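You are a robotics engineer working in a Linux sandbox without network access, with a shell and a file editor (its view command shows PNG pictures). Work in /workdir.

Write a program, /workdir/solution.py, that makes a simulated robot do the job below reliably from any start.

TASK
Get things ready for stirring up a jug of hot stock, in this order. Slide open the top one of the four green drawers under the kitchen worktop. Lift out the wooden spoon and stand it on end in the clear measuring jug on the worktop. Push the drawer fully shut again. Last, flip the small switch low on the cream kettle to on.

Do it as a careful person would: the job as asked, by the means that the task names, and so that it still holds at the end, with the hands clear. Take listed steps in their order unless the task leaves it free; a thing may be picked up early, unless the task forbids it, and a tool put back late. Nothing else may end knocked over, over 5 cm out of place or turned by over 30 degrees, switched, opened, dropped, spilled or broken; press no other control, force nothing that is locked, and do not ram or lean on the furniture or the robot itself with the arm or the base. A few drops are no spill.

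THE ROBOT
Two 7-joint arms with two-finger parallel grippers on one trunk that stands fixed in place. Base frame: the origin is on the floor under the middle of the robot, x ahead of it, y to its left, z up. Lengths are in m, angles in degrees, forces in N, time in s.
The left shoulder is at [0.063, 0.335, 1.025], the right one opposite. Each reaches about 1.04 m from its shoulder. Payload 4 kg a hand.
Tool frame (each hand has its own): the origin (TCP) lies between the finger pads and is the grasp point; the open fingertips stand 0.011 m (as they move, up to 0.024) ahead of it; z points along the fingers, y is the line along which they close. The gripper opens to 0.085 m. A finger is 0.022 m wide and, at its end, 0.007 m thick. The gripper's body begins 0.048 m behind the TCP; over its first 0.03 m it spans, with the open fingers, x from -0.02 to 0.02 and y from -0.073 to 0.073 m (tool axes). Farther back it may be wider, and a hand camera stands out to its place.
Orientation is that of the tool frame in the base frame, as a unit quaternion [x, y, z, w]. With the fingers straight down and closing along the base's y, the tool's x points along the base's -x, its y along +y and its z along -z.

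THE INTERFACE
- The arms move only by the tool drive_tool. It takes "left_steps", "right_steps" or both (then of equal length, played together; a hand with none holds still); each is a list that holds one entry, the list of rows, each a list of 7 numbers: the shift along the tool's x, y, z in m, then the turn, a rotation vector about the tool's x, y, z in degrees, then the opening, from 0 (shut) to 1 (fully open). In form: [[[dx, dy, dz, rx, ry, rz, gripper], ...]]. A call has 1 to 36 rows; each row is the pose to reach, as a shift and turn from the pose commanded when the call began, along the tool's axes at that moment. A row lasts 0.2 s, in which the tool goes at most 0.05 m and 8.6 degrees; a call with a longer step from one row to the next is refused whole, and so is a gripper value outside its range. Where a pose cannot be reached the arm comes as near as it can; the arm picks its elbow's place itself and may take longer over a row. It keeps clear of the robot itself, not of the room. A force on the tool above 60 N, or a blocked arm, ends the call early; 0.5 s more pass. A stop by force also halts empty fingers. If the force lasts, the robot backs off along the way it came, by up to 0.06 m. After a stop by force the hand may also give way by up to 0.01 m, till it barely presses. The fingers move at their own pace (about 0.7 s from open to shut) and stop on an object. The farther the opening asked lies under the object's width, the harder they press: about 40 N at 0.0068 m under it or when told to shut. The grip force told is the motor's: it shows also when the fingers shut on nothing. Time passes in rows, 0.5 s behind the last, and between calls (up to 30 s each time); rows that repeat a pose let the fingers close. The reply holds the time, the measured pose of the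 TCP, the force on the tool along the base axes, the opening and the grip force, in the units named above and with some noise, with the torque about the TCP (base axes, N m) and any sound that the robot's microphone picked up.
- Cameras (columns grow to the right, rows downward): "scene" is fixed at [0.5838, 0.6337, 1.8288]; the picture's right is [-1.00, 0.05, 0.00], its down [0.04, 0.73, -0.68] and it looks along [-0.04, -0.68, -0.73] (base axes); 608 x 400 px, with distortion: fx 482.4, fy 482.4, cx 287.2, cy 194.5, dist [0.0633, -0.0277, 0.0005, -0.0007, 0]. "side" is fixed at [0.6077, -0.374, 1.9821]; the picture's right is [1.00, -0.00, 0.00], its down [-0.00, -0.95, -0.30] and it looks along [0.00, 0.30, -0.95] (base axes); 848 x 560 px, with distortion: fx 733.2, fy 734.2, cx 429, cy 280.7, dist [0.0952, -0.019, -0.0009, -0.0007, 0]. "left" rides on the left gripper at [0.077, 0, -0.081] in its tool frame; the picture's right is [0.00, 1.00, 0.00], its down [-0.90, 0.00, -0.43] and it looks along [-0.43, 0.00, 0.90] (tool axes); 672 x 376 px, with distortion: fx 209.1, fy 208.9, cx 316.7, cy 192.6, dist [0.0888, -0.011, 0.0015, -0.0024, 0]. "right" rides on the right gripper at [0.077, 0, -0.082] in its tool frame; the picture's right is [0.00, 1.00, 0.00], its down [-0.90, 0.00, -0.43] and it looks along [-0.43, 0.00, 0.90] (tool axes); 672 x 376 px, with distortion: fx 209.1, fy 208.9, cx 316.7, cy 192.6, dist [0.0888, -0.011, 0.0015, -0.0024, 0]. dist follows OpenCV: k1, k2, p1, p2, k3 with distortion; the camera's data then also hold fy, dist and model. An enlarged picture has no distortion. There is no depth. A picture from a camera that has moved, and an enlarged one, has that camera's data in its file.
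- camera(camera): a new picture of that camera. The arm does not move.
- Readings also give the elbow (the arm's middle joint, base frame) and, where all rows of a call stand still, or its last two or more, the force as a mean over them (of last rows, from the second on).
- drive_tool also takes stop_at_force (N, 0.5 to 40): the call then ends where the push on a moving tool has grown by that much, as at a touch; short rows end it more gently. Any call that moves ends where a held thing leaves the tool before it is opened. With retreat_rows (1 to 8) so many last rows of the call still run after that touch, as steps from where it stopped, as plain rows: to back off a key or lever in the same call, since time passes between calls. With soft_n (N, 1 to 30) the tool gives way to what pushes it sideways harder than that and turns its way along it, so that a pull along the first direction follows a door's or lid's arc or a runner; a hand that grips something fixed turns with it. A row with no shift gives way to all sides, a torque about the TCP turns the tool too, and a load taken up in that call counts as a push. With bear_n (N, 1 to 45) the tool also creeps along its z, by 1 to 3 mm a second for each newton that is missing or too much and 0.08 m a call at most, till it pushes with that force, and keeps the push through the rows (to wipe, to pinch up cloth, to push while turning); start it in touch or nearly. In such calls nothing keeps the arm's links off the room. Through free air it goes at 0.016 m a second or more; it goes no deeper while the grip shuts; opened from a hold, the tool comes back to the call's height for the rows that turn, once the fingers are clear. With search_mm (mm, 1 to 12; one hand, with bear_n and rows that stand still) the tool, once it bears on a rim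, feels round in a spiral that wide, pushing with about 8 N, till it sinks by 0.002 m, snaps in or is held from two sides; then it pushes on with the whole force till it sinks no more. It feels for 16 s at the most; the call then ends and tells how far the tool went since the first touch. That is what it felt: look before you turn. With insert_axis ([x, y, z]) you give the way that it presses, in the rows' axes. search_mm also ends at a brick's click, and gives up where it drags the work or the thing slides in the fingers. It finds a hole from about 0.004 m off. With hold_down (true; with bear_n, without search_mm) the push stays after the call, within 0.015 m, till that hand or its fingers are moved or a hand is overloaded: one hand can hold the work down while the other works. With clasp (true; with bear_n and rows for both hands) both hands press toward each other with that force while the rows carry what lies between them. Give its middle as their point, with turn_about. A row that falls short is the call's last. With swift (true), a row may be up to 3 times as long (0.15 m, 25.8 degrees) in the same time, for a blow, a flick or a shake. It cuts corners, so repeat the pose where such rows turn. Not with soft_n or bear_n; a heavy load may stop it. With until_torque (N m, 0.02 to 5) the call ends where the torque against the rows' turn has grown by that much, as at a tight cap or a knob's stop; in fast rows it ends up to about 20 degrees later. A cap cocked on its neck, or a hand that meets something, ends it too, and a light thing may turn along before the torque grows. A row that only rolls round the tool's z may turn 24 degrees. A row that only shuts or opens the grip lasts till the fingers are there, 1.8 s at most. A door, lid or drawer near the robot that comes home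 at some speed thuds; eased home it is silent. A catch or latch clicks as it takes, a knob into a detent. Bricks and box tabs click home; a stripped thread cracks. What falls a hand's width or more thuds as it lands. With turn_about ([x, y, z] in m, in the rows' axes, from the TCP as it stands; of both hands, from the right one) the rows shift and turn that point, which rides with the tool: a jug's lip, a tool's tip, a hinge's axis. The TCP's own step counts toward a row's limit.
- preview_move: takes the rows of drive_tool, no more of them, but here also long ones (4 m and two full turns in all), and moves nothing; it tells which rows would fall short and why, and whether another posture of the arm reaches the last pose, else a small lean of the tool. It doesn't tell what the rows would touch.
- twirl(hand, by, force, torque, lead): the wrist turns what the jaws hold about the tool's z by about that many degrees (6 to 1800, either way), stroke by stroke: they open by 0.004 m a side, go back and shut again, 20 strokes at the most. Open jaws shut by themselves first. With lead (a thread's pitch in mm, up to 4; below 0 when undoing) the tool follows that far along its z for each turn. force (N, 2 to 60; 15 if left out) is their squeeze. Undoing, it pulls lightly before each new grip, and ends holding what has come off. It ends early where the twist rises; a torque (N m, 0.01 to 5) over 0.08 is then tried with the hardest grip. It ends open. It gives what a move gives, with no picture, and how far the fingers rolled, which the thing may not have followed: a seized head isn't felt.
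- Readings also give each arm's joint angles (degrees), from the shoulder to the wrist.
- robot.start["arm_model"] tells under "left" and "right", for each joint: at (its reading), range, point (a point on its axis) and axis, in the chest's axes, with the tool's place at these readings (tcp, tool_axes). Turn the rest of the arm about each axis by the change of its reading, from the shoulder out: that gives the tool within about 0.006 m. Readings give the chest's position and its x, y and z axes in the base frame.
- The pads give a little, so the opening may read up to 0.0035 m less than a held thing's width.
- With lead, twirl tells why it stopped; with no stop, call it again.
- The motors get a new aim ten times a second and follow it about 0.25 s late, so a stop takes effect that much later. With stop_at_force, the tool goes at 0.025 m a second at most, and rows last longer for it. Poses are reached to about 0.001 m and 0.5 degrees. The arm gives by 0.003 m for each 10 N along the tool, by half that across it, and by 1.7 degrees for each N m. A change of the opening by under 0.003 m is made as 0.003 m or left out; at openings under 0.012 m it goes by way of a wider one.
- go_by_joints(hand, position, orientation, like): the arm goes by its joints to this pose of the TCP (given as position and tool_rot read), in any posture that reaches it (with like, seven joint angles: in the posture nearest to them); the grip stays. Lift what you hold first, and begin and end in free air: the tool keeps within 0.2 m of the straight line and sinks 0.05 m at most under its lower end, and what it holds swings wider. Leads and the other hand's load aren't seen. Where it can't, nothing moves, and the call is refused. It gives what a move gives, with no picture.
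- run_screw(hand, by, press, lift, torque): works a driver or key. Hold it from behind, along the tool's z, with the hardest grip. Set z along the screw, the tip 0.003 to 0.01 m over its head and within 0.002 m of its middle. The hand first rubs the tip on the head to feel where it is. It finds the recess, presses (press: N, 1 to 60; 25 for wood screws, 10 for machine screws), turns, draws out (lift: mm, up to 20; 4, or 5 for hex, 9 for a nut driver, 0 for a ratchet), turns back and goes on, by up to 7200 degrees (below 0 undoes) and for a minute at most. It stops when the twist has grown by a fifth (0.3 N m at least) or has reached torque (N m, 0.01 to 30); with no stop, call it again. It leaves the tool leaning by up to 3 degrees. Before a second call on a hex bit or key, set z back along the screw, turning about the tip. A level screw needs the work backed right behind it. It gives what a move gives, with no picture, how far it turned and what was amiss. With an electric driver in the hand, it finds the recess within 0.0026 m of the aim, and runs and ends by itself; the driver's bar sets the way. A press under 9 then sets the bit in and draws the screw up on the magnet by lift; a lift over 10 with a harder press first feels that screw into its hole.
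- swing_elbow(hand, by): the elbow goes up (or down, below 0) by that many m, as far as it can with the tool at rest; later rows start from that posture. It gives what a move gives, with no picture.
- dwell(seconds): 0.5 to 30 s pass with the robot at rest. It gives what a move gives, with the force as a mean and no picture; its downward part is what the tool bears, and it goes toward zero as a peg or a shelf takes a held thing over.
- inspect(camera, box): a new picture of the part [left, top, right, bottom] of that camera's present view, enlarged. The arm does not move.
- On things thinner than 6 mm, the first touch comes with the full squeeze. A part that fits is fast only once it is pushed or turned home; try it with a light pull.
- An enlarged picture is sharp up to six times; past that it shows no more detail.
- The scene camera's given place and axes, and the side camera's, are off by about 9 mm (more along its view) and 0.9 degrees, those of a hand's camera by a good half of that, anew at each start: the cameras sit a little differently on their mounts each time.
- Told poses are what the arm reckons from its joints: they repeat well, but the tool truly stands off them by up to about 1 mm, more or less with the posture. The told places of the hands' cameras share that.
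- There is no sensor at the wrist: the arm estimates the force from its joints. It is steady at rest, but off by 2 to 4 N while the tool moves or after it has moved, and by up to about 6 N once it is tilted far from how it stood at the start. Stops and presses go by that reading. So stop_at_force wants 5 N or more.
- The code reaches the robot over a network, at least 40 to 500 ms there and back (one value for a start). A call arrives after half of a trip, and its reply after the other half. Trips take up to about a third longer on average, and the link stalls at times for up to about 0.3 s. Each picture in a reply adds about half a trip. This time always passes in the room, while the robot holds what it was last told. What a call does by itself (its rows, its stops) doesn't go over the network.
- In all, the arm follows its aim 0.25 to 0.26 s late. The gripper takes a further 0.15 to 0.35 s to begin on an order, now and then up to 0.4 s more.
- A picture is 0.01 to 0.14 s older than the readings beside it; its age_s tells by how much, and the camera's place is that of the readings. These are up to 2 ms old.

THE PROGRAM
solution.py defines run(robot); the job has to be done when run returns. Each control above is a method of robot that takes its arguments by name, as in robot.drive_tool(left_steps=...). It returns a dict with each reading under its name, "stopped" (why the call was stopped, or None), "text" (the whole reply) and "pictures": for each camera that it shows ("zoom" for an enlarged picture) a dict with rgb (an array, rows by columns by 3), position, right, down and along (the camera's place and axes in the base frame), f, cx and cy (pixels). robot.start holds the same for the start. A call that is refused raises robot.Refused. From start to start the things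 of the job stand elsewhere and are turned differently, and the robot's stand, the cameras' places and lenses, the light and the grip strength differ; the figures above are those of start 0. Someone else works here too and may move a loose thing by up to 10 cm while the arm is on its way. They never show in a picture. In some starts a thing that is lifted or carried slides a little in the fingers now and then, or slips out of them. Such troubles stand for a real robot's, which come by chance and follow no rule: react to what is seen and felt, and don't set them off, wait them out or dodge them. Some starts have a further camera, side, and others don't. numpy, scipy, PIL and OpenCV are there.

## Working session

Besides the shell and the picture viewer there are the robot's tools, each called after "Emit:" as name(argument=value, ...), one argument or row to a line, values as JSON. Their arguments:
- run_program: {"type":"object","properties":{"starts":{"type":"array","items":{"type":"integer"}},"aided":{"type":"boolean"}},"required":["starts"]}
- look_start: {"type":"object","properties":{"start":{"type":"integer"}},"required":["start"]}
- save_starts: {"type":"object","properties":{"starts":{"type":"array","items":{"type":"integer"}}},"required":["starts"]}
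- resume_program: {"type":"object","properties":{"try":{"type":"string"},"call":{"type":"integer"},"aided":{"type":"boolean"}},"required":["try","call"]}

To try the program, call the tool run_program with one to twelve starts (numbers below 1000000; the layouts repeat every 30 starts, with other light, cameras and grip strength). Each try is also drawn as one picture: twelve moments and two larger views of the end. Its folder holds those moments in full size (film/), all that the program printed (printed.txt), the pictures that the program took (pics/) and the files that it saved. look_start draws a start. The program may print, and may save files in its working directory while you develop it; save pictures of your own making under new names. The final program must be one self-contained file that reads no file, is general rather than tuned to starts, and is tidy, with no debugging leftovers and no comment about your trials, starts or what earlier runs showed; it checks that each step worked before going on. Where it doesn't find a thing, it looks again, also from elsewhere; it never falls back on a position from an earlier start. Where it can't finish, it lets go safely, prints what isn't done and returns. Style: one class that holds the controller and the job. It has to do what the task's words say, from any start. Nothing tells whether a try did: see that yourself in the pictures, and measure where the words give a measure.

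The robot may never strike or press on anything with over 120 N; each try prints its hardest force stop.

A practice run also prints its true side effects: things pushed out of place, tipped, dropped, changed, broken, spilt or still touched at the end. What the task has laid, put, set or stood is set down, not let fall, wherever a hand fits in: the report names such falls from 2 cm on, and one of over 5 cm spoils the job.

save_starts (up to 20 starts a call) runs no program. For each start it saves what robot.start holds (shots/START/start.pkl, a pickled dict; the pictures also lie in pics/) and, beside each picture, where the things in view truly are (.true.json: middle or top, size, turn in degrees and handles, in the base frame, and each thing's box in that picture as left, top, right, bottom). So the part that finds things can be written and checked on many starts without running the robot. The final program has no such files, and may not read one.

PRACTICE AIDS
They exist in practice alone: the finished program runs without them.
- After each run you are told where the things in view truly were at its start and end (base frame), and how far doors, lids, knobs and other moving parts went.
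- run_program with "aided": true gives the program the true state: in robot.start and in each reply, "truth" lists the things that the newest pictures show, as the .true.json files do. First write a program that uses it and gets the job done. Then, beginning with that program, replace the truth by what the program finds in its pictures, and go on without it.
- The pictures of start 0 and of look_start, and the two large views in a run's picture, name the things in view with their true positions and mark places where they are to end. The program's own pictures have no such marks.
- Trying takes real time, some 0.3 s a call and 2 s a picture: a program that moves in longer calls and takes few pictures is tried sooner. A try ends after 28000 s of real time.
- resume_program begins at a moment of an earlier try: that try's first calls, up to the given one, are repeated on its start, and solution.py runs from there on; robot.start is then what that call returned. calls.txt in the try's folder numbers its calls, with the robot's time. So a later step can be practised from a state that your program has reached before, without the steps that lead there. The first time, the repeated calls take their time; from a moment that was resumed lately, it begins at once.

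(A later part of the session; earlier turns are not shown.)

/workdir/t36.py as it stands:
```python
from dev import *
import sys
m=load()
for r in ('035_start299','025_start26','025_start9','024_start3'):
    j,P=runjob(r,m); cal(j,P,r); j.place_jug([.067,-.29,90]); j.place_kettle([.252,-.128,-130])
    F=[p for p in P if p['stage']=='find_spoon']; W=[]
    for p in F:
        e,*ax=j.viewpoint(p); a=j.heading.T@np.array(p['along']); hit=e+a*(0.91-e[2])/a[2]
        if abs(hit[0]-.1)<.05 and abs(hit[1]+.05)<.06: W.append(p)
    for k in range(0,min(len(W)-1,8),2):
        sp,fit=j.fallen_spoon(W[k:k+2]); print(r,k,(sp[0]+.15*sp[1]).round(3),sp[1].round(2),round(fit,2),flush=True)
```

```bash
cd /workdir && ls -lat | head -20; ls runs | tail -30; cat src/3job.py
```

```text
total 512
-rw-r--r--   1 agent agent   589 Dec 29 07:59 t36.py
-rw-r--r--   1 agent agent   966 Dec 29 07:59 t35.py
drwxr-xr-x   2 agent agent  4096 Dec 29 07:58 __pycache__
-rw-r--r--   1 agent agent 93009 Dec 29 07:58 solution.py
drwxr-xr-x 142 agent agent  4096 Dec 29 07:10 runs
drwxr-xr-x  16 agent agent  4096 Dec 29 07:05 .
drwxr-xr-x   2 agent agent  4096 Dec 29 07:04 src
drwxr-xr-x   2 agent agent  4096 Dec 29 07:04 src_bak7
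drwxr-xr-x   2 agent agent  4096 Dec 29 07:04 src_bak6
drwxr-xr-x   2 agent agent  4096 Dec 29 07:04 src_bak5
drwxr-xr-x   2 agent agent  4096 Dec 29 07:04 v
drwxr-xr-x  61 agent agent  4096 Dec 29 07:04 shots
drwxr-xr-x   2 agent agent  4096 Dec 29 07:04 src_bak4
drwxr-xr-x   2 agent agent  4096 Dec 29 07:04 src_bak3
drwxr-xr-x   2 agent agent  4096 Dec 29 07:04 src_bak2
drwxr-xr-x   2 agent agent  4096 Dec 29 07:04 src_bak1
drwxr-xr-x  22 root  root   4096 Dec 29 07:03 ..
drwxr-xr-x   2 agent agent  4096 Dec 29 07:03 pics
031_start247
031_start248
031_start249
031_start254
031_start267
031_start269
032_start241
032_start250
032_start251
032_start252
032_start253
032_start255
032_start256
032_start257
032_start258
033_start250
033_start256
034_start259
034_start260
034_start261
034_start262
034_start263
034_start264
034_start265
034_start266
034_start268
034_start272
034_start275
034_start299
035_start299

    # -------------------------------------------------------------- survey

    def find_kitchen(self):
        """Lay the kitchen frame roughly, turning the wrists for more views if need be."""
        pictures = [self.photograph(camera) for camera in self.robot.start["pictures"]]
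        for turn, votes in ((55, 60), (55, 50), (0, 25)):
            if self.rough_kitchen(pictures) > votes:
                return
            for hand in HANDS if turn else ():
                posture = self.joints(hand)
                posture[6] -= turn * np.sign(posture[6])
                self.hop(hand, posture)
                pictures.append(self.photograph(hand))
        raise RuntimeError("the green drawers are not in sight")

    def scan_worktop(self, hand, target):
        """Views of the worktop from several sides, with the camera rolled differently in each."""
        ahead = np.degrees(np.arctan2(*(target - self.from_base(self.arms[hand].points[1]))[1::-1]))
        self.park(self.other(hand))
        pictures = [self.look(target, 0.26, distance * np.array([1, 1.2, 1.45]), ahead + aside * np.array([1, 0.5, 0]),
                              elevation - np.array([0, 10, 20]), [hand], ["unknown"], roll + np.array([0, -30, 30]))
                    for distance, aside, elevation, roll in
                    ((0.5, 0, 45, 0), (0.6, -18, 38, 90), (0.45, 0, 58, 180), (0.55, 18, 42, 270))]
        return [picture for picture in pictures if picture]

    def survey(self):
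        """Find the drawers, the jug and the kettle, and true up the hands' cameras."""
        self.find_kitchen()
        self.doubt = 0.025
        self.things["unknown"] = [[0.2, along, 0.2, 0.2, 0.23] for along in np.arange(-0.6, 0.21, 0.1)]
        target = np.array([0.13, -0.22, self.WORKTOP + 0.06])
        pictures = [picture for hand in HANDS for picture in self.scan_worktop(hand, target)]
        if len(pictures) < 3:
            raise RuntimeError("the hands' cameras can't be brought over the worktop")
        self.calibrate(pictures)
        self.fit_edge(pictures)
        for azimuth in (0, -30, 30):
            front = self.look(0.72 * Z, 0.3, (0.45, 0.38), azimuth + np.array([0, -20, 20, -40, 40]), (25, 35, 15))
            if front and self.fit_bars(front) > 0.3:
                break
        else:
            raise RuntimeError("the four handles don't show")
        self.doubt = 0.0
        self.find_jug_and_kettle(pictures, [(0.26, -0.25)] * 2, (0.22, 0.5))
        del self.things["unknown"]

    def find_jug_and_kettle(self, pictures, places, span):
        """Find both within span of their places; look from other sides where one doesn't show."""
        for aside in (0, 1, -1, 2, -2):
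            if aside or not pictures:
                target = np.r_[np.mean(places, 0)[:2] + np.sign(aside) * np.array([0, span[1] / 2]), 0.99]
                views = [self.look(target, 0.22, (0.45, 0.55, 0.7), azimuth + np.array([0, -15, 15, -30, 30]),
                                   (50, 40, 60, 30), ignore=list(self.things))
                         for azimuth in 20 * aside + np.array([-20, 30])]
                pictures = [picture for picture in views if picture]
            if pictures:
                jug = self.locate(pictures, self.jug_body, self.jug_handle, places[0], span)
                kettle = self.locate(pictures, self.kettle_body, self.kettle_fittings, places[1], span)
                if jug is not None and kettle is not None:
                    self.place_jug(jug)
                    self.place_kettle(kettle)
                    return
        raise RuntimeError("the jug or the kettle doesn't show")

    def look_at_worktop_again(self):
        places = [(*self.jug[:2], self.handle_azimuth), (*self.kettle[:2], self.switch_azimuth)]
        self.find_jug_and_kettle([], places, (0.13, 0.13))

    # -------------------------------------------------------------- drawer

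    def bar_pose(self, opened, pitch, yaw, flip):
        """The tool's pose on the drawer's handle."""
        closing = self.direction(0, 90 - pitch)
        fingers = self.turn(closing, yaw) @ self.direction(0, -pitch)
        return np.array([-opened, 0, self.BAR_HEIGHT]), self.tool_frame(fingers, flip * closing)

    @staticmethod
    def backed(pose, distance):
        return pose[0] - distance * pose[1][:, 2], pose[1]

    def drawer_room(self):
        """How far the drawer can come out before it nears the robot's shelf."""
        travels = np.arange(0, self.DRAWER_TRAVEL, 0.0005)
        outline = np.linspace([0.048, -0.272, 0.72], [0.048, 0.272, 0.72], 110)
        gaps = self.box_distance(self.to_base(outline - travels[:, None, None] * X), self.TRUNK).min(1)
        return travels[np.minimum.accumulate(gaps) > 0.002][-1]

    def see_drawer(self, span):
        """Look at the top handle, within span of where it is believed to be, and note its place."""
        for azimuth in (0, 40, -40):
            picture = self.look(np.array([-self.drawer, 0, self.BAR_HEIGHT]), 0.16 + span / 2, (0.36, 0.45, 0.55),
                                azimuth + np.array([0, -20, 20, -45, 45, -70, 70]), (48, 58, 38))
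            if picture:
                light = self.layers(picture, 0.8)[0]
                place, shown = self.maximise(
                    lambda places: self.bar_shown(picture, light, places, self.BAR_HEIGHT),
                    (np.arange(-self.drawer - span, min(span - self.drawer, 0.008), 0.002),
                     np.arange(-0.012, 0.013, 0.004), [0]), 2)
                if shown > 0.3:
                    self.drawer = max(0.0, -place[0])
                    return
        raise RuntimeError("the top drawer's handle doesn't show")

    def sliding_options(self, goal):
        """Ways to take the handle, slide it to goal and let go, and the drawer's places on them."""
        inner, outer = sorted((goal, self.drawer))
        middle = min(max(0.07, inner), outer)
        order = 1 if goal > self.drawer else -1
        options = []
        for hand, pitch, steeper, yaw, swing, flip in product(
                HANDS, (15, 30), (0, 25), range(-40, 41, 20), (0, -20, 20), (1, -1)):
            if abs(yaw + swing) <= 50:
                near = self.bar_pose(inner, pitch, yaw, flip)
                far = self.bar_pose(outer, pitch + steeper, yaw + swing, flip)
                poses = [self.backed(near, 0.07), near, self.bar_pose(middle, pitch, yaw, flip),
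                         far, self.backed(far, 0.045)]
                options.append(self.option(hand, poses[::order], abs(yaw) / 40 + steeper / 25 + abs(swing) / 20))
        return options, [inner, inner, middle, outer, outer][::order]

    def holds(self, hand, width=0.012):
        return abs(self.width(hand) - width) < 0.006

    def slide_drawer(self, goal):
        """Take the handle and slide it toward goal, as far as an arm can; tell whether that worked."""
        for share in (1, 0.95, 0.88, 0.8, 0.5):
            options, travels = self.sliding_options(goal + (1 - share) * (self.drawer - goal))
            choice = self.take_up(options, 0.04, opened=travels, touching=1)
            if choice:
                break
        else:
            raise RuntimeError("no arm can slide the drawer")
        home = travels[-1] == 0
        hand, (_, grip, middle, end, _) = choice.hand, choice.poses
        self.drive(hand, [grip], stop_at_force=10)
        self.set_grip(hand, 0)
        if self.holds(hand):
            rest = 0.02 / max(0.02, np.linalg.norm(end[0] - middle[0]))
            self.drive(hand, [middle, self.between(end, middle, rest)], step=0.02)
        for force in (20, 30, 40) if home else (10, 20, 30, 40):
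            if self.holds(hand):
                self.drive(hand, [(end[0] + 0.02 * home * X, end[1])], step=0.004, stop_at_force=force)
                if (end[0] - self.pose(hand)[0])[0] * np.sign(end[0] - grip[0])[0] < (0.002 if home else 0.012):
                    break
        held = self.holds(hand)
        self.drawer = max(0.0, -self.pose(hand)[0][0])
        self.set_grip(hand, 0.04)
        self.drive(hand, [self.backed(self.pose(hand), 0.045)])
        return held and abs(self.drawer - goal) < (0.1 if goal else 0.012)

    def open_drawer(self):
        for _ in range(4):
            if self.slide_drawer(self.drawer_room()):
                return
            self.see_drawer(0.1)
        raise RuntimeError("the drawer won't slide open")

    def shut_drawer(self):
        for attempt in range(4):
            home = self.slide_drawer(0.0)
            self.see_drawer(0.04 if home else 0.1)
            if self.drawer < (0.006 + 0.002 * attempt if home else 0.002):
                self.drawer = 0.0
                return
        raise RuntimeError("the drawer won't shut")

    # --------------------------------------------------------------- spoon

    def spoon_balls(self, end, along):
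        handle = self.rod(end + 0.004 * along, end + 0.23 * along, 0.007)
        return np.vstack([handle, self.rod(end + 0.245 * along, end + 0.278 * along, 0.024)])

    def wall_gap(self, balls):
        """How far balls in the drawer stay inside its front and side walls."""
        gaps = np.minimum(balls[..., 0] - self.DRAWER_INSIDE + self.drawer,
                          self.DRAWER_SIDE - np.abs(balls[..., 1]))
        return np.where(balls[..., 2] < 0.87, gaps - balls[..., 3], 1).min(-1)

    def hand_gap(self, pose, width):
        """How far the hand behind its fingertips stays off the furniture."""
        balls = self.placed(self.hand_balls(width, False), pose[0][None], pose[1][None])[0]
        return (self.room_distance(balls[:, :3], self.drawer) - balls[:, 3]).min()

    def misses(self, pose):
        """How often the spoon was missed from about this pose."""
        return sum(self.steps_between(pose, missed, 0.015, 8) == 1 for missed in self.missed)

    def pinches(self, spoon, places, tilts, rolls, twists):
        """Ways to pinch the lying spoon for which the hand has room.

        The place counts from the handle's end. The hand tilts toward that end
        and rolls about the spoon; a twisted pinch swings the spoon into line.
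        """
        end, along = spoon
        found = []
        for place, tilt, roll, twist, flip in product(places, tilts, rolls, twists, (1, -1)):
            line = self.turn(Z, twist) @ along
            across, point = np.cross(Z, line), end + place * along
            swing = self.turn(line, roll)
            axes = self.tool_frame(swing @ self.turn(across, -tilt) @ -Z, flip * swing @ across)
            held = 0.048 if place > 0.23 else 0.012
            width = (held + 0.024 + 0.024 * abs(along @ across)) / (along @ line)
            if width > self.FULL_OPENING:
                continue
            rise = 0.011 * abs(axes[2, 0]) + (held / 2 + 0.007) * abs(axes[2, 1])
            tip = point + line * 0.008 * tilt / 45
            tip[2] = end[2] - self.SPOON_RADIUS + rise
            pose = tip - self.FINGERTIP * axes[:, 2], axes
            gap = self.hand_gap(pose, width)
            tips = np.column_stack([tip + np.outer([-1, 1], across * width / 2), [0.012, 0.012]])
            swung = point - place * line, line
            if min(gap - 0.004, self.wall_gap(tips), self.wall_gap(self.spoon_balls(*swung)) + 0.003) > 0:
                cost = abs(roll) / 10 + abs(twist) * (20 + abs(tilt)) / 500 + 200 * max(0, 0.015 - gap)
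                found.append(SimpleNamespace(pose=pose, width=width, held=held, spoon=swung, place=place, tilt=tilt,
                                             flip=flip, cost=cost + 2 * self.misses(pose)))
        return found

    def standing_options(self, hand, held, slants):
        """Ways to stand the held spoon in the jug and lean it on the rim, off the spout and the kettle.

        It may enter at a slant and come upright on its way down.
        """
        end, along = held
        tip, foot = end + self.SPOON_LENGTH * along, self.jug + self.JUG_FLOOR * Z
        upright = self.tool_frame(-along, Y).T
        options = []
        for azimuth, slant in product(range(0, 360, 10), slants):
            axes = self.turn(Z, azimuth) @ upright
            away = axes[:, 1] @ self.unit(self.jug - self.kettle)
            toward = axes[:, 1] * (1 if away > 0 else -1)
            slanted = self.turn(self.unit(np.cross(axes[:, 2], Z)), slant) @ axes
            above = self.jug + (self.JUG_HEIGHT + 0.04) * Z - slanted @ tip, slanted
            down = foot - axes @ tip, axes
            tipping, pivot = self.turn(np.cross(Z, toward), 15), foot + 0.02 * Z
            leant = pivot + 0.007 * toward + tipping @ (down[0] - pivot), tipping @ axes
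            poses = [above, (down[0] + 0.04 * Z, axes), down, leant, self.backed(leant, 0.07)]
            cost = 3 * (1 - abs(away)) + 3 * (toward @ self.direction(self.handle_azimuth) < -0.8) + abs(slant) / 8
            options.append(self.option(hand, poses, cost, toward=toward))
        return options

    @staticmethod
    def seen_from(pose, spoon):
        return (spoon[0] - pose[0]) @ pose[1], spoon[1] @ pose[1]

    def lifting_options(self, spoon):
        """Grips from which the spoon can be lifted, clear of the worktop's edge, and stood in the jug."""
        options, reachable, fallen = [], {}, spoon[0][2] > self.WORKTOP
        for pinch in self.pinches(spoon, (0.06, 0.08, 0.1, 0.12), (0, 15, 30), (0, 12, -12) if fallen else (0,), (0,)):
            balls = self.spoon_balls(*pinch.spoon)
            slide = (0 if fallen else max(0, (balls[:, 0] + balls[:, 3]).max() - self.WORKTOP_EDGE + 0.02)) * -X
< truncated lines 301-413 >
...          spoon, area, fit = self.lying_spoon(pictures)
                if fit > 0.35 and area > (16 if len(pictures) == 1 else 1.5):
                    return spoon
                if area > most:
                    clearest, most = spoon, area
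        return clearest or self.find_fallen_spoon()

    def find_fallen_spoon(self):
        """Look for the spoon on the worktop, clear of the front edge, whose lines pass for a handle."""
        pictures = []
        for azimuth in (-30, 30, 0):
            picture = self.look(np.array([0.1, -0.05, self.WORKTOP]), 0.33, (0.5, 0.6, 0.7),
                                azimuth + np.array([0, -15, 15]), (62, 52, 42), ignore=list(self.things))
            pictures += [picture] if picture else []
            if len(pictures) > 1:
                spoon, fit = self.fallen_spoon(pictures)
                if fit > 0.45 and (spoon[0] + 0.15 * spoon[1])[0] > 0.02:
                    return spoon
        raise RuntimeError("the spoon shows neither in the drawer nor on the worktop")

    def spoon_lies(self, choice, spoon):
        """Whether the hand that is about to pinch the spoon still sees it in its place."""
        place, axes = self.pose(choice.hand)
        picture = self.snap(choice.hand, place + 0.08 * axes[:, 2], 0.2)
        finder = self.lying_spoon if spoon[0][2] < self.WORKTOP else self.fallen_spoon
        (end, along), *_, fit = finder([picture], spoon)
        shift = end - spoon[0] + choice.pinch.place * (along - spoon[1])
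        return fit > 0.2 and abs(np.cross(along, shift)[2]) < 0.008 and abs(along @ shift) < 0.018

    def close_on_spoon(self, choice):
        """Go down to the floor and, unless it is to rake or sweep, pinch; tell whether that worked."""
        hand, pinch = choice.hand, choice.pinch
        self.set_grip(hand, pinch.width)
        self.drive(hand, [self.backed(pinch.pose, 0.015), pinch.pose], step=0.004, stop_at_force=8)
        if self.pose(hand)[0][2] > pinch.pose[0][2] + 0.004:
            return False
        if pinch.held:
            self.set_grip(hand, 0)
        return self.holds(hand, pinch.held or pinch.width)

    def rise_from_drawer(self, hand):
        """Lift the hand off the drawer's floor, upward or backward as there is room."""
        place, axes = self.pose(hand)
        ends = place + 0.055 * self.unit(Z * np.linspace(1, 0, 5)[:, None]
                                         - axes[:, 2] * np.linspace(0, 1, 5)[:, None])
        end = max(ends, key=lambda end: self.hand_gap((end, axes), self.width(hand)))
        self.drive(hand, [(end, axes)], step=0.02)

    def reach_for(self, spoon):
        """Bring a hand over the spoon to lift it or else to drag it; return the way, and which it is."""
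        choice = self.take_up(self.lifting_options(spoon), 0.04, touching=1)
        if choice or spoon[0][2] > self.WORKTOP:
            return choice, True
        twists = (20, -20, 33, -33, 44, -44) if self.stretched else ()
        for self.doubt in (0.0, -0.003, -0.006) if self.stretched else (0.0,):
            choice = (self.take_up(self.raking_options(spoon), 0.04, touching=1)
                      or self.take_up(self.dragging_options(spoon, (0,)), 0.04, touching=1)
                      or self.take_up(self.sweeping_options(spoon), 0.04, touching=1)
                      or self.take_up(self.dragging_options(spoon, twists), 0.04, touching=1))
            if choice:
                break
        return choice, False

    def pick_up_spoon(self):
        """Get the spoon into a hand and clear of the drawer; return that hand."""
        doubts = blanks = 0
        for _ in range(24):
            self.doubt = 0.0
            spoon = self.find_spoon()
            choice, lifting = self.reach_for(spoon)
            blanks = 0 if choice else blanks + 1
            if blanks > 3:
                raise RuntimeError("the spoon is out of reach")
            if not choice:
                if not self.stretched:
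                    self.slide_drawer(self.drawer + 0.012)
                self.stretched = True
                continue
            hand = choice.hand
            doubts = 0 if self.spoon_lies(choice, spoon) else doubts + 1
            if doubts % 2:
                continue
            if not self.close_on_spoon(choice) or not lifting and self.drive(hand, choice.poses[2:-1], step=0.012):
                self.missed.append(choice.pinch.pose)
            elif lifting:
                self.held, self.lift = self.seen_from(self.pose(hand), choice.pinch.spoon), choice
                if not self.drive(hand, choice.poses[2:], step=0.015) and self.holds(hand):
                    self.loads[hand] = self.spoon_balls(*self.held)
                    return hand
                print("The spoon slipped from the fingers as it was lifted; looking for it again.")
            self.set_grip(hand, choice.pinch.width)
            self.rise_from_drawer(hand)
        raise RuntimeError("the spoon won't stay in the fingers")

    def watch_spoon(self, choice):
        """Have the free hand look at the jug and the spoon over it, from the side and clear of the spoon's way."""
        fingers = self.unit(self.pose(choice.hand)[1][:, 2] * [1, 1, 0])
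        self.reserved = self.swept_balls(choice.hand, choice.poses)
        for slant, (height, elevations) in product((30, 18), ((0.19, (30, 20, 42)), (0.13, (25, 15, 35, 8)))):
            azimuths = [azimuth for azimuth in sorted(range(-110, 111, 10), key=abs)
                        if abs(self.direction(azimuth) @ fingers) < self.direction(slant)[0]]
            picture = self.look(self.jug + height * Z, 0.24, (0.55, 0.7, 0.85, 1.0, 1.15), azimuths,
                                elevations, ignore=["jug"])
            if picture:
                break
        self.reserved = np.zeros((0, 4))
        return picture

    def jug_stands(self, picture):
        """Whether the picture shows the jug in its place."""
        place = self.locate([picture], self.jug_body, self.jug_handle, self.jug[:2], (0.11, 0.11))
        return place is not None and np.linalg.norm(place[:2] - self.jug[:2]) < 0.01

    def bring_over_jug(self, hand):
        """Hang the spoon over the middle of the jug; return the way down, if that worked."""
        for attempt in range(5):
            options = self.standing_options(hand, self.held, (0, 15, 30, -15))
            choice = self.travel_to_best(options, 0.012, touching=1)
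            if not choice:
                self.park(self.other(hand))
                choice = self.travel_to_best(options, 0.012, touching=1)
            if not choice or not self.holds(hand):
                return None
            picture = self.watch_spoon(choice)
            if not picture:
                return choice
            held, fit = self.held_spoon(hand, picture["camera"])
            slip = held[0] - self.held[0] + self.SPOON_LENGTH * (held[1] - self.held[1])
            if fit > 0.35 and np.linalg.norm(slip - 0.5 * held[1] * (slip @ held[1])) > 0.012 and attempt < 3:
                self.held, self.loads[hand] = held, self.spoon_balls(*held)
            elif self.jug_stands(picture):
                return choice
            else:
                jug = self.jug
                self.look_at_worktop_again()
                if np.linalg.norm(self.jug - jug) < 0.01:
                    self.park(self.other(hand))
                    return choice
        return None

    def lower_into_jug(self, choice):
        """Feel for the jug's floor, lean the spoon on the rim and let go; or else draw back up."""
        hand, (above, inside, down, leant, _) = choice.hand, choice.poses
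        touched = (self.drive(hand, [inside], step=0.005, stop_at_force=5)
                   or self.drive(hand, [(down[0] - 0.03 * Z, down[1])], step=0.004, stop_at_force=5))
        rise = self.pose(hand)[0][2] - down[0][2]
        if not touched or abs(rise) > 0.028 or not self.holds(hand):
            self.drive(hand, [above] if rise > 0.04 else [inside, above], step=0.02)
            return False
        self.shift(hand, 0.002 * Z)
        self.drive(hand, [(leant[0] + (rise + 0.002) * Z, leant[1])], step=0.01)
        self.set_grip(hand, 0.06)
        self.loads[hand] = np.zeros((0, 4))
        self.drive(hand, [self.backed(self.pose(hand), 0.07)], step=0.015)
        self.place_spoon((self.jug + 0.1 * choice.toward + 0.28 * Z, self.unit(-0.1 * choice.toward - 0.28 * Z)), 0.03)
        return True

    def lay_back(self, hand):
        """Put the held spoon down again where it was lifted."""
        low, high = self.lift.poses[-2:]
        if not self.travel_to_best([self.option(hand, [high, low])], 0.012, touching=1):
            raise RuntimeError("the spoon can't be laid back")
        self.drive(hand, [(low[0] - 0.01 * Z, low[1])], step=0.005, stop_at_force=8)
        self.set_grip(hand, 0.04)
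        self.loads[hand] = np.zeros((0, 4))
        self.rise_from_drawer(hand)

    def place_spoon(self, spoon, radius):
        end, along = spoon
        self.things["spoon"] = [[*point[:2], radius, radius, point[2] - self.WORKTOP + radius]
                                for point in np.linspace(end, end + 0.15 * along, 6)]

    def spoon_stands(self):
        """Whether views from two sides show the spoon standing in the jug."""
        pictures = []
        for azimuth in (-30, 35, 0):
            picture = self.look(self.jug + 0.16 * Z, 0.2, (0.5, 0.62, 0.75), azimuth + np.array([0, -15, 15]),
                                (35, 25, 45), ignore=["jug", "spoon"])
            pictures += [picture] if picture else []
            if len(pictures) > 1:
                spoon, fit = self.standing_spoon(pictures)
                if fit > 0.4:
                    self.place_spoon(spoon, 0.015)
                    return True
        self.things.pop("spoon", None)
        return False

    def move_spoon(self):
        for _ in range(6):
            hand = self.pick_up_spoon()
            for _ in range(3):
                choice = self.holds(hand) and self.bring_over_jug(hand)
                if not choice or self.lower_into_jug(choice):
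                    break
            if self.holds(hand):
                self.lay_back(hand)
                continue
            self.loads[hand] = np.zeros((0, 4))
            if self.spoon_stands():
                return
            print("The spoon doesn't stand in the jug; looking for it again.")
        raise RuntimeError("the spoon won't stand in the jug")

    # -------------------------------------------------------------- kettle

    def pressing_options(self, paddle, outward):
        """Ways to bring the shut fingertips' lowest corner down on the paddle, past the kettle and the jug."""
        rolls = np.array([self.turn(Z, roll) for roll in range(0, 360, 10)])
        options = []
        for azimuth, pitch in product(range(-120, 121, 5), (12, 16, 20, 25, 30, 36, 48, 60, 72, 84)):
            across = self.turn(Z, azimuth) @ np.cross(outward, Z)
            fingers = self.turn(across, pitch) @ np.cross(across, Z)
            frames = self.tool_frame(fingers, across) @ rolls
            corners = self.FINGERTIP * Z - np.sign(frames[:, 2].round(3)) * [0.011, 0.007, 0]
            touches = paddle - (frames * corners[:, None]).sum(2)
            way = np.vstack([0.015 * Z - np.linspace(0.06, 0, 7)[:, None] * fingers, 0 * Z, -0.012 * Z])
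            balls = self.placed(self.hand_balls(0, False), touches, frames)
            gaps = self.room_distance(balls[..., :3] + way[:, None, None], self.drawer) - balls[..., 3]
            for touch, axes, gap in zip(touches, frames, gaps.min((0, 2))):
                if gap > 0.004:
                    poses = [(touch + way[k], axes) for k in (0, 6, 8)]
                    cost = 250 * max(0, 0.022 - gap) + max(0, 30 - pitch) / 30
                    options += [self.option(hand, poses, cost) for hand in HANDS]
        return options

    def press_switch(self, depth, force):
        """Bring the shut fingertips down on the paddle, by that depth or with that force at most."""
        outward = self.direction(self.switch_azimuth)
        for self.doubt in (0.0, -0.003, -0.006):
            choice = self.take_up(self.pressing_options(self.kettle + 0.116 * outward + 0.042 * Z, outward),
                                  0.0, touching=1)
            if choice:
                break
        else:
            raise RuntimeError("no arm can reach the kettle's switch")
        hand, (away, over, down) = choice.hand, choice.poses
        if not self.drive(hand, [over], step=0.005, stop_at_force=8):
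            self.press_to(hand, (over[0] - (0.015 + depth) * Z, down[1]), force, 0.003)
            self.press_to(hand, over, 40, 0.005)
        self.drive(hand, [away], step=0.015)

    def lamp_is_lit(self):
        paddle = self.kettle + 0.108 * self.direction(self.switch_azimuth) + 0.035 * Z
        for azimuths in ((0, -20, 20, 60, 80), (70, 90, 50, -30)):
            picture = self.look(paddle, 0.1, (0.3, 0.38, 0.5), azimuths, (50, 40, 62, 30), ignore=["kettle"])
            if picture and self.lamp_glow(picture) > 25:
                return True
        return False

    def switch_kettle_on(self):
        for depth, force in ((0.012, 20), (0.015, 30), (0.018, 40), (0.018, 40)):
            self.look_at_worktop_again()
            self.press_switch(depth, force)
            lit = self.lamp_is_lit()
            self.doubt = 0.0
            if lit:
                return
        raise RuntimeError("the kettle's lamp stays dark")

    def stand_clear(self):
        for hand in HANDS:
            self.park(hand)

    # ------------------------------------------------------------- the job

    def let_go(self):
        """Lay a held spoon down, and take the fingers off whatever else they hold."""
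        for hand in HANDS:
            if len(self.loads[hand]) and self.holds(hand):
                self.lay_back(hand)
            elif self.grips[hand] == 0 and self.width(hand) > 0.004:
                self.set_grip(hand, min(self.width(hand) + 0.025, self.FULL_OPENING))
                self.drive(hand, [self.backed(self.pose(hand), 0.045)], stop_at_force=10)

    def do_job(self):
        steps = [(self.survey, "find the things"), (self.open_drawer, "open the top drawer"),
                 (self.move_spoon, "stand the spoon in the jug"), (self.shut_drawer, "shut the drawer"),
                 (self.switch_kettle_on, "switch the kettle on"), (self.stand_clear, "fold the arms away")]
        for number, (step, _) in enumerate(steps):
            try:
                step()
            except Exception as trouble:
                print(f"Stopped, as {trouble}. Not done: {', '.join(name for _, name in steps[number:])}.")
                with suppress(RuntimeError, self.robot.Refused):
                    self.let_go()
                return
        print("The spoon stands in the jug, the drawer is shut and the kettle is on.")
```

```bash
cd /workdir && cat src/2see_d.py; cat dev.py; cat lg.sh
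```

```text
    # ----------------------------------------------------- the lying spoon

    @staticmethod
    def spoon_half_width(places):
        """Half the spoon's width at places that count from the handle's end."""
        bowl = 0.024 * np.sqrt(np.maximum(1 - ((places - 0.261) / 0.039) ** 2, 0))
        return np.where((places >= 0) & (places < 0.25), np.maximum(bowl, 0.0065), bowl)

    def in_sight(self, eye, cells):
        """Which cells of the drawer's floor neither its walls nor the worktop hide."""
        side, front, top = (cells + (eye - cells) * (min(height, eye[2]) - cells[..., 2:]) / (eye[2] - cells[..., 2:])
                            for height in (0.83, 0.868, self.WORKTOP))
        clear = np.maximum(front, top)[..., 0] < -0.004 - 0.02 * np.linalg.norm(eye - top, axis=-1)
        return ((clear | (eye[2] < 0.868)) & (np.abs(side[..., 1]) < self.DRAWER_SIDE)
                & (front[..., 0] > 0.05 - self.drawer))

    def drawer_map(self, pictures):
        """The cells of the drawer's floor, how wooden each looks, and how sure that is."""
        across = np.arange(-self.DRAWER_SIDE, self.DRAWER_SIDE, self.CELL)
        cells = self.lattice(np.arange(0, 0.5, self.CELL) + self.DRAWER_INSIDE - self.drawer, across,
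                             [self.DRAWER_FLOOR + 0.007]).reshape(-1, len(across), 3)
        wide, near = (cv2.getStructuringElement(cv2.MORPH_ELLIPSE, (size, size)) for size in (35, 11))
        wood, weight = np.zeros((2, *cells.shape[:2]))
        for picture in pictures:
            eye = self.viewpoint(picture)[0]
            warmth = self.sample(picture, self.layers(picture, 1.0)[1], cells)
            seen = np.isfinite(warmth) & self.in_sight(eye, cells)
            smooth = cv2.medianBlur(np.where(seen, warmth, 9), 5)
            floor = cv2.dilate(np.where(seen, cv2.erode(smooth, wide), -9), wide)
            rise = np.where(seen, warmth - floor - 0.06, 0)
            share = seen * self.unit(eye - cells)[..., 2] ** 4
            wood += share * np.clip(2.5 * rise / np.maximum(cv2.dilate(rise, near), 0.2) - 0.6, 0, 1)
            weight += share
        return cells, wood / (weight + 1e-9), (weight > 0) * np.exp(-np.maximum(cells[..., 0], 0) / 0.09)

    def lying_spoon(self, pictures, near=None):
        """The spoon in the drawer (handle's end, direction), its wooden area and the share that fits."""
        cells, wood, sure = self.drawer_map(pictures)
        inside, around = np.float32((wood - 0.4) * sure), np.float32(wood * sure)
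        offsets = self.lattice(*[np.arange(-82, 83) * self.CELL] * 2).reshape(165, 165, 2)
        allowed = True if near is None else np.linalg.norm(cells - near[0] - 0.15 * near[1], axis=2) < 0.02

        def best_at(azimuth):
            along, across = np.moveaxis(offsets @ self.turn(Z, azimuth)[:2, :2], -1, 0)
            body = np.float32(np.abs(across) < self.spoon_half_width(along + 0.15))
            rim = cv2.dilate(body, np.ones((9, 9))) - body
            scores = (cv2.filter2D(inside, -1, body, borderType=cv2.BORDER_CONSTANT)
                      - 0.6 * cv2.filter2D(around, -1, rim, borderType=cv2.BORDER_CONSTANT))
            cell = np.unravel_index(np.where(allowed, scores, -np.inf).argmax(), scores.shape)
            seen = cv2.filter2D(np.float32(sure), -1, body, borderType=cv2.BORDER_CONSTANT)[cell]
            return scores[cell], azimuth, cells[cell], 0.6 * seen

        first = 0 if near is None else np.degrees(np.arctan2(near[1][1], near[1][0]))
        found = max((best_at(first + turn) for turn in (range(0, 360, 3) if near is None else range(-6, 7, 3))),
                    key=lambda fit: fit[0])
        score, azimuth, middle, seen = max((best_at(found[1] + turn) for turn in np.arange(-2, 2.1, 0.5)),
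                                           key=lambda fit: fit[0])
        along = self.direction(azimuth)
        return (middle - 0.15 * along, along), score * self.CELL ** 2 * 1e4, score / (seen + 1)

    # ------------------------------------------ the spoon out of the drawer

    def spoon_outline(self, eye, ends, alongs, wide=None):
        """Both sides of spoons whose bowls spread along wide; without it, of their handles."""
        bowl = [] if wide is None else 0.261 - 0.039 * np.cos(np.linspace(0.5, 3.1, 13))
        places = np.r_[np.linspace(0, 0.21, 22), bowl]
        middle = ends[:, None] + alongs[:, None] * places[:, None]
        aside = self.unit(np.cross(alongs[:, None], middle - eye))
        half = self.spoon_half_width(places)
        if wide is not None:
            half = np.where(places > 0.225, half * np.hypot((aside * wide[..., None, :]).sum(-1), 0.25), half)
        return [middle + side * aside * half[..., None] for side in (1, -1)]

    def fallen_spoon(self, pictures, near=None):
        """The spoon on the worktop (handle's end, direction), and how well it fits."""
        def spoons(places):
            ends, tips = np.moveaxis(self.moved(np.outer([-0.15, 0.15], X), places), 1, 0)
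            return ends + (self.WORKTOP + 0.007) * Z, (tips - ends) / self.SPOON_LENGTH

        def shape(eye, places):
            ends, alongs = spoons(places)
            return self.spoon_outline(eye, ends, alongs, np.cross(Z, alongs))

        ranges = np.arange(0.03, 0.25, 0.006), np.arange(-0.4, 0.3, 0.008), np.arange(0, 360, 3)
        if near is not None:
            middle = np.r_[(near[0] + 0.15 * near[1])[:2], np.degrees(np.arctan2(*near[1][1::-1]))]
            ranges = (middle + np.outer(range(-5, 6), [0.004, 0.004, 1.5])).T
        place, fit = self.match(pictures, shape, ranges, 2.0)
        return tuple(part[0] for part in spoons(place[None])), fit

    def held_spoon(self, hand, camera):
        """How the spoon sits in the hand (it may have swung and slid), and how well that fits."""
        (place, axes), (end, along) = self.pose(hand), self.held
        grip = end - along * (end @ along)
        picture = self.snap(camera, place + axes @ (end + along * self.SPOON_LENGTH / 2), 0.22)

        def spoons(changes):
            swings = Rotation.from_rotvec(changes[:, :1] * Y, degrees=True)
            alongs = swings.apply(along)
            return grip + alongs * (end @ along + changes[:, 1:2]) + changes[:, 2:] * np.cross(along, Y), alongs

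        def shape(eye, changes):
            ends, alongs = spoons(changes)
            return self.spoon_outline(eye, place + ends @ axes.T, alongs @ axes.T, axes[:, 1])

        change, fit = self.match([picture], shape, (np.arange(-45, 46, 0.7), np.arange(-0.015, 0.061, 0.005),
                                                    np.arange(-0.009, 0.01, 0.003)), 1.2)
        return tuple(part[0] for part in spoons(change[None])), fit

    def standing_spoon(self, pictures):
        """A spoon that stands in the jug and leans on its rim, and how well it fits."""
        def spoons(places):
            rests = self.moved(np.array([[0.05, 0, self.JUG_HEIGHT]]), places[:, [1, 2, 0]] * Z)[:, 0]
            feet = self.moved(Z[None] * self.JUG_FLOOR, np.column_stack([places[:, 1:], places[:, 0]]))[:, 0]
            alongs = self.unit(feet - rests)
            return self.jug + feet - self.SPOON_LENGTH * alongs, alongs

        feet = np.arange(-0.04, 0.041, 0.004)
        place, fit = self.match(pictures, lambda eye, places: self.spoon_outline(eye, *spoons(places)),
                                (np.arange(0, 360, 3), feet, feet), 1.2)
        return tuple(part[0] for part in spoons(place[None])), fit
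"""offline helpers: build class from src, fake robot"""
import glob,numpy as np,types,time
from scipy.spatial.transform import Rotation
from truth import truth,start
from geo import kframe
def source(): return ''.join(open(f).read() for f in sorted(glob.glob('src/[0-9]*.py')))
def load():
    m=types.ModuleType('sol'); open('/tmp/sol_src.py','w').write(source()); exec(compile(source(),'/tmp/sol_src.py','exec'),m.__dict__); return m
class Fake:
    class Refused(Exception): pass
    def __init__(s,n): s.start=start(n)
def job(n,m=None,true=True):
    m=m or load(); j=m.StockJob(Fake(n))
    if true: j.origin,j.heading=kframe(n)
    return j
def setq(j,h,q):
    tcp,ax,_,_=j.chain(h,np.array(q)[None]); j.readings[h+'_joint angles']=list(q); j.readings[h+'_position']=j.to_base(tcp[0]); j.readings[h+'_tool_rot']=Rotation.from_matrix(j.heading@ax[0]).as_quat()
def stands():
    seen={}
    for s in range(30): seen.setdefault(tuple(truth(s)['top new unit drawer']['handles'][0]),s)
    return list(seen.values())
import pickle,cv2
def shot(f):
    d=pickle.load(open(f,'rb')); d['pic']['rgb']=cv2.imdecode(d['png'],1); return d
def shots(pat,stage=None):
    for f in sorted(glob.glob(f'runs/{pat}/p[0-9]*.pkl')):
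        d=shot(f); d['file']=f
        if stage is None or d['stage'] in stage: yield d
def runjob(run,m=None):
    """job object in the true frame and the run's pictures by stage"""
    n=int(run.split('start')[1]); j=job(n%30,m); P=[]
    for d in shots(run):
        j.readings.update(d['read']); p=d['pic']; p.update(camera=d['camera'],drawer=d['drawer'],robot=j.whole_robot(),stage=d['stage'],truth={t['name']:t for t in d['truth'] or []},file=d['file'],read=d['read']); P.append(p)
    sv=[p for p in P if p['stage']=='survey']; n=len(j.robot.start['pictures']); n=next((k for k,p in enumerate(sv) if k>1 and p['camera'] in('left','right') and any(q['camera']==p['camera'] for q in sv[:k])),0)
    for k,p in enumerate(sv): p['stage']='start' if k<n else 'cal' if j.viewpoint(p)[0][2]>1.12 else 'front'
    return j,P
def runs(pat): return [f[5:] for f in sorted(glob.glob('runs/'+pat))]
def startpics(j):
    out=[]
    for name,p in j.robot.start['pictures'].items():
        K=np.array([[p['f'],0,p['cx']],[0,p.get('fy',p['f']),p['cy']],[0,0,1]]);K2=K.copy();K2[1,1]=K[0,0]
        q={k:v for k,v in p.items() if k not in('dist','fy')}; q['rgb']=cv2.undistort(p['rgb'],K,p.get('dist',np.zeros(5)),None,K2)
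        q.update(camera=name,robot=j.whole_robot(),drawer=0.0); out.append(q)
    return out
import os
def cal(j,P,r):
    f=f'runs/{r}/mounts.pkl'
    if not os.path.exists(f): j.calibrate([p for p in P if p['stage'][:3] in('cal','sur')]); pickle.dump(j.mounts,open(f,'wb'))
    j.mounts=pickle.load(open(f,'rb'))
#!/bin/bash
grep -v go_by runs/$1/log.txt | sed 's/q=\[[^]]*\]//; s/stopped in row//; s/ (\(left\|right\) hand): the force on the tool changed by as much as was asked[^[]*/ TOUCH /; s/drive //; s/stop_at_force/F/; s/  */ /g; s/\[.stopped[^,]*,\?/[/; s/, /,/g; s/\([^0-9]\)0\./\1./g' | cut -c1-${2:-150}
```

```bash
cd /workdir && sed -n 296,375p src/3job.py; head -30 t37.py t41.py; ls -la t3[5-9].py t4*.py
```

```text
                (0.035, 0.022, 0.012), (15, 30, 40, 47), range(-35, 36, 5), (1, -1), (1, 0.6)):
            line, across = self.direction(slant * (1 - share)), self.direction(heading + 90)
            if (not 10 < abs(slant) < 75 or abs(slant - heading) > 47
                    or self.wall_gap(self.spoon_balls(bowl - 0.26 * line, line)) < 0.01):
                continue
            axes = self.tool_frame(self.direction(heading, tilt - 90), flip * across)
            corner = axes @ [-0.011 * np.sign(axes[2, 0]), -0.02 * side * flip, 0.022]
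            down = end + place * along - 0.014 * side * np.cross(Z, along) - self.SPOON_RADIUS * Z
            swept = bowl - 0.225 * line - self.SPOON_RADIUS * (side * np.cross(Z, line) + Z)
            swept[0] = min(swept[0], down[0])
            tips = np.array([[*point, 0.012] for point in (down, swept + 0.04 * side * across)])
            pose, drawn = (down - corner, axes), (swept - corner, axes)
            gap = self.hand_gap(pose, 0.04)
            if min(gap - 0.004, self.wall_gap(tips)) > 0:
                poses = [self.backed(pose, 0.06), pose, drawn, (drawn[0] + 0.025 * (Z - axes[:, 2]), axes)]
                cost = (abs(slant) * (1 - share) / 8 - 40 * place + 200 * max(0, 0.015 - gap)
                        + 2 * self.misses(pose))
                pinch = SimpleNamespace(pose=pose, width=0.04, held=0, place=place)
                options += [self.option(hand, poses, cost, pinch=pinch) for hand in HANDS]
        return options

    def dragging_options(self, spoon, twists):
        """Ways to pinch the spoon and draw it toward the open middle of the drawer, crosswise."""
        middle = np.array([(self.DRAWER_INSIDE - self.drawer + self.WORKTOP_EDGE) / 2, 0, spoon[0][2]])

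        def misplacement(end, along):
            ends = np.array([end, end + self.SPOON_LENGTH * along]) - middle
            return np.abs(ends[:, 0]).max() + 0.5 * abs(ends[:, 1].mean())

        pinches = self.pinches(spoon, (0.016, 0.024, 0.04, 0.08, 0.12, 0.16, 0.2, 0.263),
                               (0, 15, 30, 40, 45, -15, -30, -40), (0, 8, -8), twists)
        for pinch in pinches:
            pinch.cost += abs(pinch.tilt) / 40 + 40 * max(0, 0.04 - pinch.place)
            pinch.cost += 1 + pinch.cost if pinch.held > 0.02 else 0
        options = []
        drags = ((1, 1), (1, 0.6), (0.6, 0.6), (1, 0.3), (0.6, 0.3), (1, 0), (0.6, 0), (0.35, 0))
        for pinch, crosswise, (draw, share) in product(
                sorted(pinches, key=lambda pinch: pinch.cost)[:40], (Y, -Y), drags):
            (end, along), (place, axes) = pinch.spoon, pinch.pose
            point = end + pinch.place * along
            angle = share * np.degrees(np.arctan2(np.cross(along, crosswise)[2], along @ crosswise))
            line = self.turn(Z, angle) @ along
            way = middle + (pinch.place - self.SPOON_LENGTH / 2) * line - point
            way = np.array([draw * (middle[0] - point[0]), min(draw, 0.2 + share) * way[1], 0])
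            gain = misplacement(end, along) - misplacement(point + way - pinch.place * line, line)
            if along @ crosswise < -0.4 or gain < 0.02:
                continue
            poses, gaps = [], []
            for gone, turned, lift in ((0, 0, 5), (0.4, 0, 5), (0.7, 0.5, 5), (1, 1, 5), (1, 1, 1), (1, 1, 55)):
                swing, pivot = self.turn(Z, angle * turned), point + gone * way + 0.001 * lift * Z
                poses.append((pivot + swing @ (place - point), swing @ axes))
                gaps.append(self.wall_gap(self.spoon_balls(pivot + swing @ (end - point), swing @ along)))
            if min(gaps[1:]) > 0.004:
                poses = [self.backed(pinch.pose, 0.06), pinch.pose, *poses]
                options += [self.option(hand, poses, pinch.cost - 15 * gain, pinch=pinch) for hand in HANDS]
        return options

    def find_spoon(self):
        """Look into the drawer from above, then in under the worktop, where only a lit end may show."""
        views = [([0.07 - self.drawer / 2, 0, 0.78], 0.27, (0.45, 0.38, 0.52), (0, -40, 40, -80, 80), (62, 72, 52))]
        views += [([0.06, 0, 0.77], 0.22, (0.38, 0.32, 0.45), azimuth + np.array([0, -20, 20]), (35, 42))
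                  for azimuth in (0, -35, 35)]
        pictures, clearest, most = [], None, 1.2
        for target, *view in views:
            picture = self.look(np.array(target), *view)
            if picture:
                pictures.append(picture)
                spoon, area, fit = self.lying_spoon(pictures)
                if fit > 0.35 and area > (16 if len(pictures) == 1 else 1.5):
                    return spoon
                if area > most:
                    clearest, most = spoon, area
        return clearest or self.find_fallen_spoon()

    def find_fallen_spoon(self):
        """Look for the spoon on the worktop, clear of the front edge, whose lines pass for a handle."""
        pictures = []
        for azimuth in (-30, 30, 0):
            picture = self.look(np.array([0.1, -0.05, self.WORKTOP]), 0.33, (0.5, 0.6, 0.7),
                                azimuth + np.array([0, -15, 15]), (62, 52, 42), ignore=list(self.things))
==> t37.py <==
from dev import *
m=load(); X,Y,Z=np.eye(3)
for s in stands():
    j=job(s,m); j.place_jug([.067,-.29,90]); j.place_kettle([.252,-.128,-130]); out=[]
    for h in m.HANDS:
        p,a=j.pose(h); q=j.joints(h)[None]; g=[]; sg=np.sign(q[0,6]); q0=q[0,6]
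        for t in list(range(0,111,10)):
            q=j.joints(h)[None]; q[0,6]-=t*sg; ok=[1]; g.append(j.clearance(h,q,j.hand_balls(.085),0)[0] if ok[0] else -9)
        out+=[round(q0),round(q[0,6]),round(float(min(g)),3)]
    print(s,out,end=' | ')

==> t41.py <==
from dev import *
import sys
m=load(); X,Y,Z=np.eye(3); rng=np.random.default_rng(1)
for s in stands()[int(sys.argv[1])::2]:
    j=job(s,m); j.drawer=j.drawer_room(); j.place_jug([.067,-.29,90]); j.place_kettle([.252,-.128,-130]); out=''; P=j.pinches
    for _ in range(6):
        while True:
            a=j.direction(rng.uniform(0,360)); sp=np.array([rng.uniform(.02,.1),rng.uniform(-.12,.15),.917])-.15*a,a; b=j.spoon_balls(*sp)
            if j.room_distance(b[:,:3]+.03*Z,j.drawer).min()>.015: break
        j.pinches=P
        if j.rank(j.lifting_options(sp),.04,touching=1,ignore=m.HANDS): out+='L'; continue
        out+="-"; continue
        out+='x' if j.rank(j.lifting_options(sp),.04,touching=1,ignore=m.HANDS) else '-'
    print(s,out,end=' ',flush=True)
-rw-r--r-- 1 agent agent  966 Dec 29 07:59 t35.py
-rw-r--r-- 1 agent agent  589 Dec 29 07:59 t36.py
-rw-r--r-- 1 agent agent  504 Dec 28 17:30 t37.py
-rw-r--r-- 1 agent agent 1161 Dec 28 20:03 t38.py
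-rw-r--r-- 1 agent agent 1044 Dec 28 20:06 t39.py
-rw-r--r-- 1 agent agent 1308 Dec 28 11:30 t4.py
-rw-r--r-- 1 agent agent 1098 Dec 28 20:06 t40.py
-rw-r--r-- 1 agent agent  769 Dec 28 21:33 t41.py
```

```bash
cd /workdir && sed -i 's/if abs(hit\[0\]-.1)<.05 and abs(hit\[1\]+.05)<.06: W.append(p)/if e[2]>1.25 and -0.2<hit[0]<.3: W.append(p)/' t36.py && sed -i 's/^    for k in range/    print(r,len(F),len(W),[j.viewpoint(p)[0].round(2).tolist() for p in F[:12]])\n    for k in range/' t36.py && timeout 550 python t36.py
```

```text
035_start299 53 14 [[-0.28, 0.0, 1.18], [-0.26, -0.0, 0.99], [-0.28, -0.0, 1.18], [-0.26, -0.0, 0.99], [-0.28, 0.0, 1.18], [-0.26, -0.0, 0.99], [-0.2, 0.18, 0.99], [-0.2, -0.18, 0.99], [-0.11, 0.07, 1.35], [-0.11, -0.17, 1.35], [-0.27, 0.0, 1.17], [-0.25, -0.0, 0.99]]
035_start299 0 [ 0.156 -0.084  0.917] [-0.2   0.98  0.  ] 0.37
035_start299 2 [ 0.184 -0.213  0.917] [ 0. -1.  0.] 0.46
035_start299 4 [ 0.184 -0.213  0.917] [ 0.02 -1.    0.  ] 0.46
035_start299 6 [ 0.184 -0.214  0.917] [ 0.01 -1.    0.  ] 0.45
025_start26 7 2 [[-0.37, 0.0, 1.19], [-0.37, -0.0, 1.19], [-0.26, 0.0, 0.99], [-0.25, 0.08, 1.0], [-0.25, -0.08, 0.99], [-0.13, 0.01, 1.36], [-0.11, -0.17, 1.36]]
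025_start26 0 [ 0.035 -0.105  0.917] [0.83 0.56 0.  ] 0.66
025_start9 9 0 [[-0.27, -0.0, 1.17], [-0.26, -0.01, 1.18], [-0.27, -0.02, 1.17], [-0.27, -0.02, 1.17], [-0.27, -0.02, 1.17], [-0.26, -0.01, 1.18], [-0.27, -0.01, 1.17], [-0.27, -0.01, 1.17], [-0.27, -0.01, 1.17]]
024_start3 7 2 [[-0.31, -0.0, 1.17], [-0.31, -0.0, 1.17], [-0.25, -0.0, 0.98], [-0.24, 0.08, 0.98], [-0.24, -0.08, 0.98], [-0.1, 0.07, 1.35], [-0.1, -0.17, 1.34]]
024_start3 0 [ 0.06  -0.027  0.917] [1.   0.07 0.  ] 0.62
```

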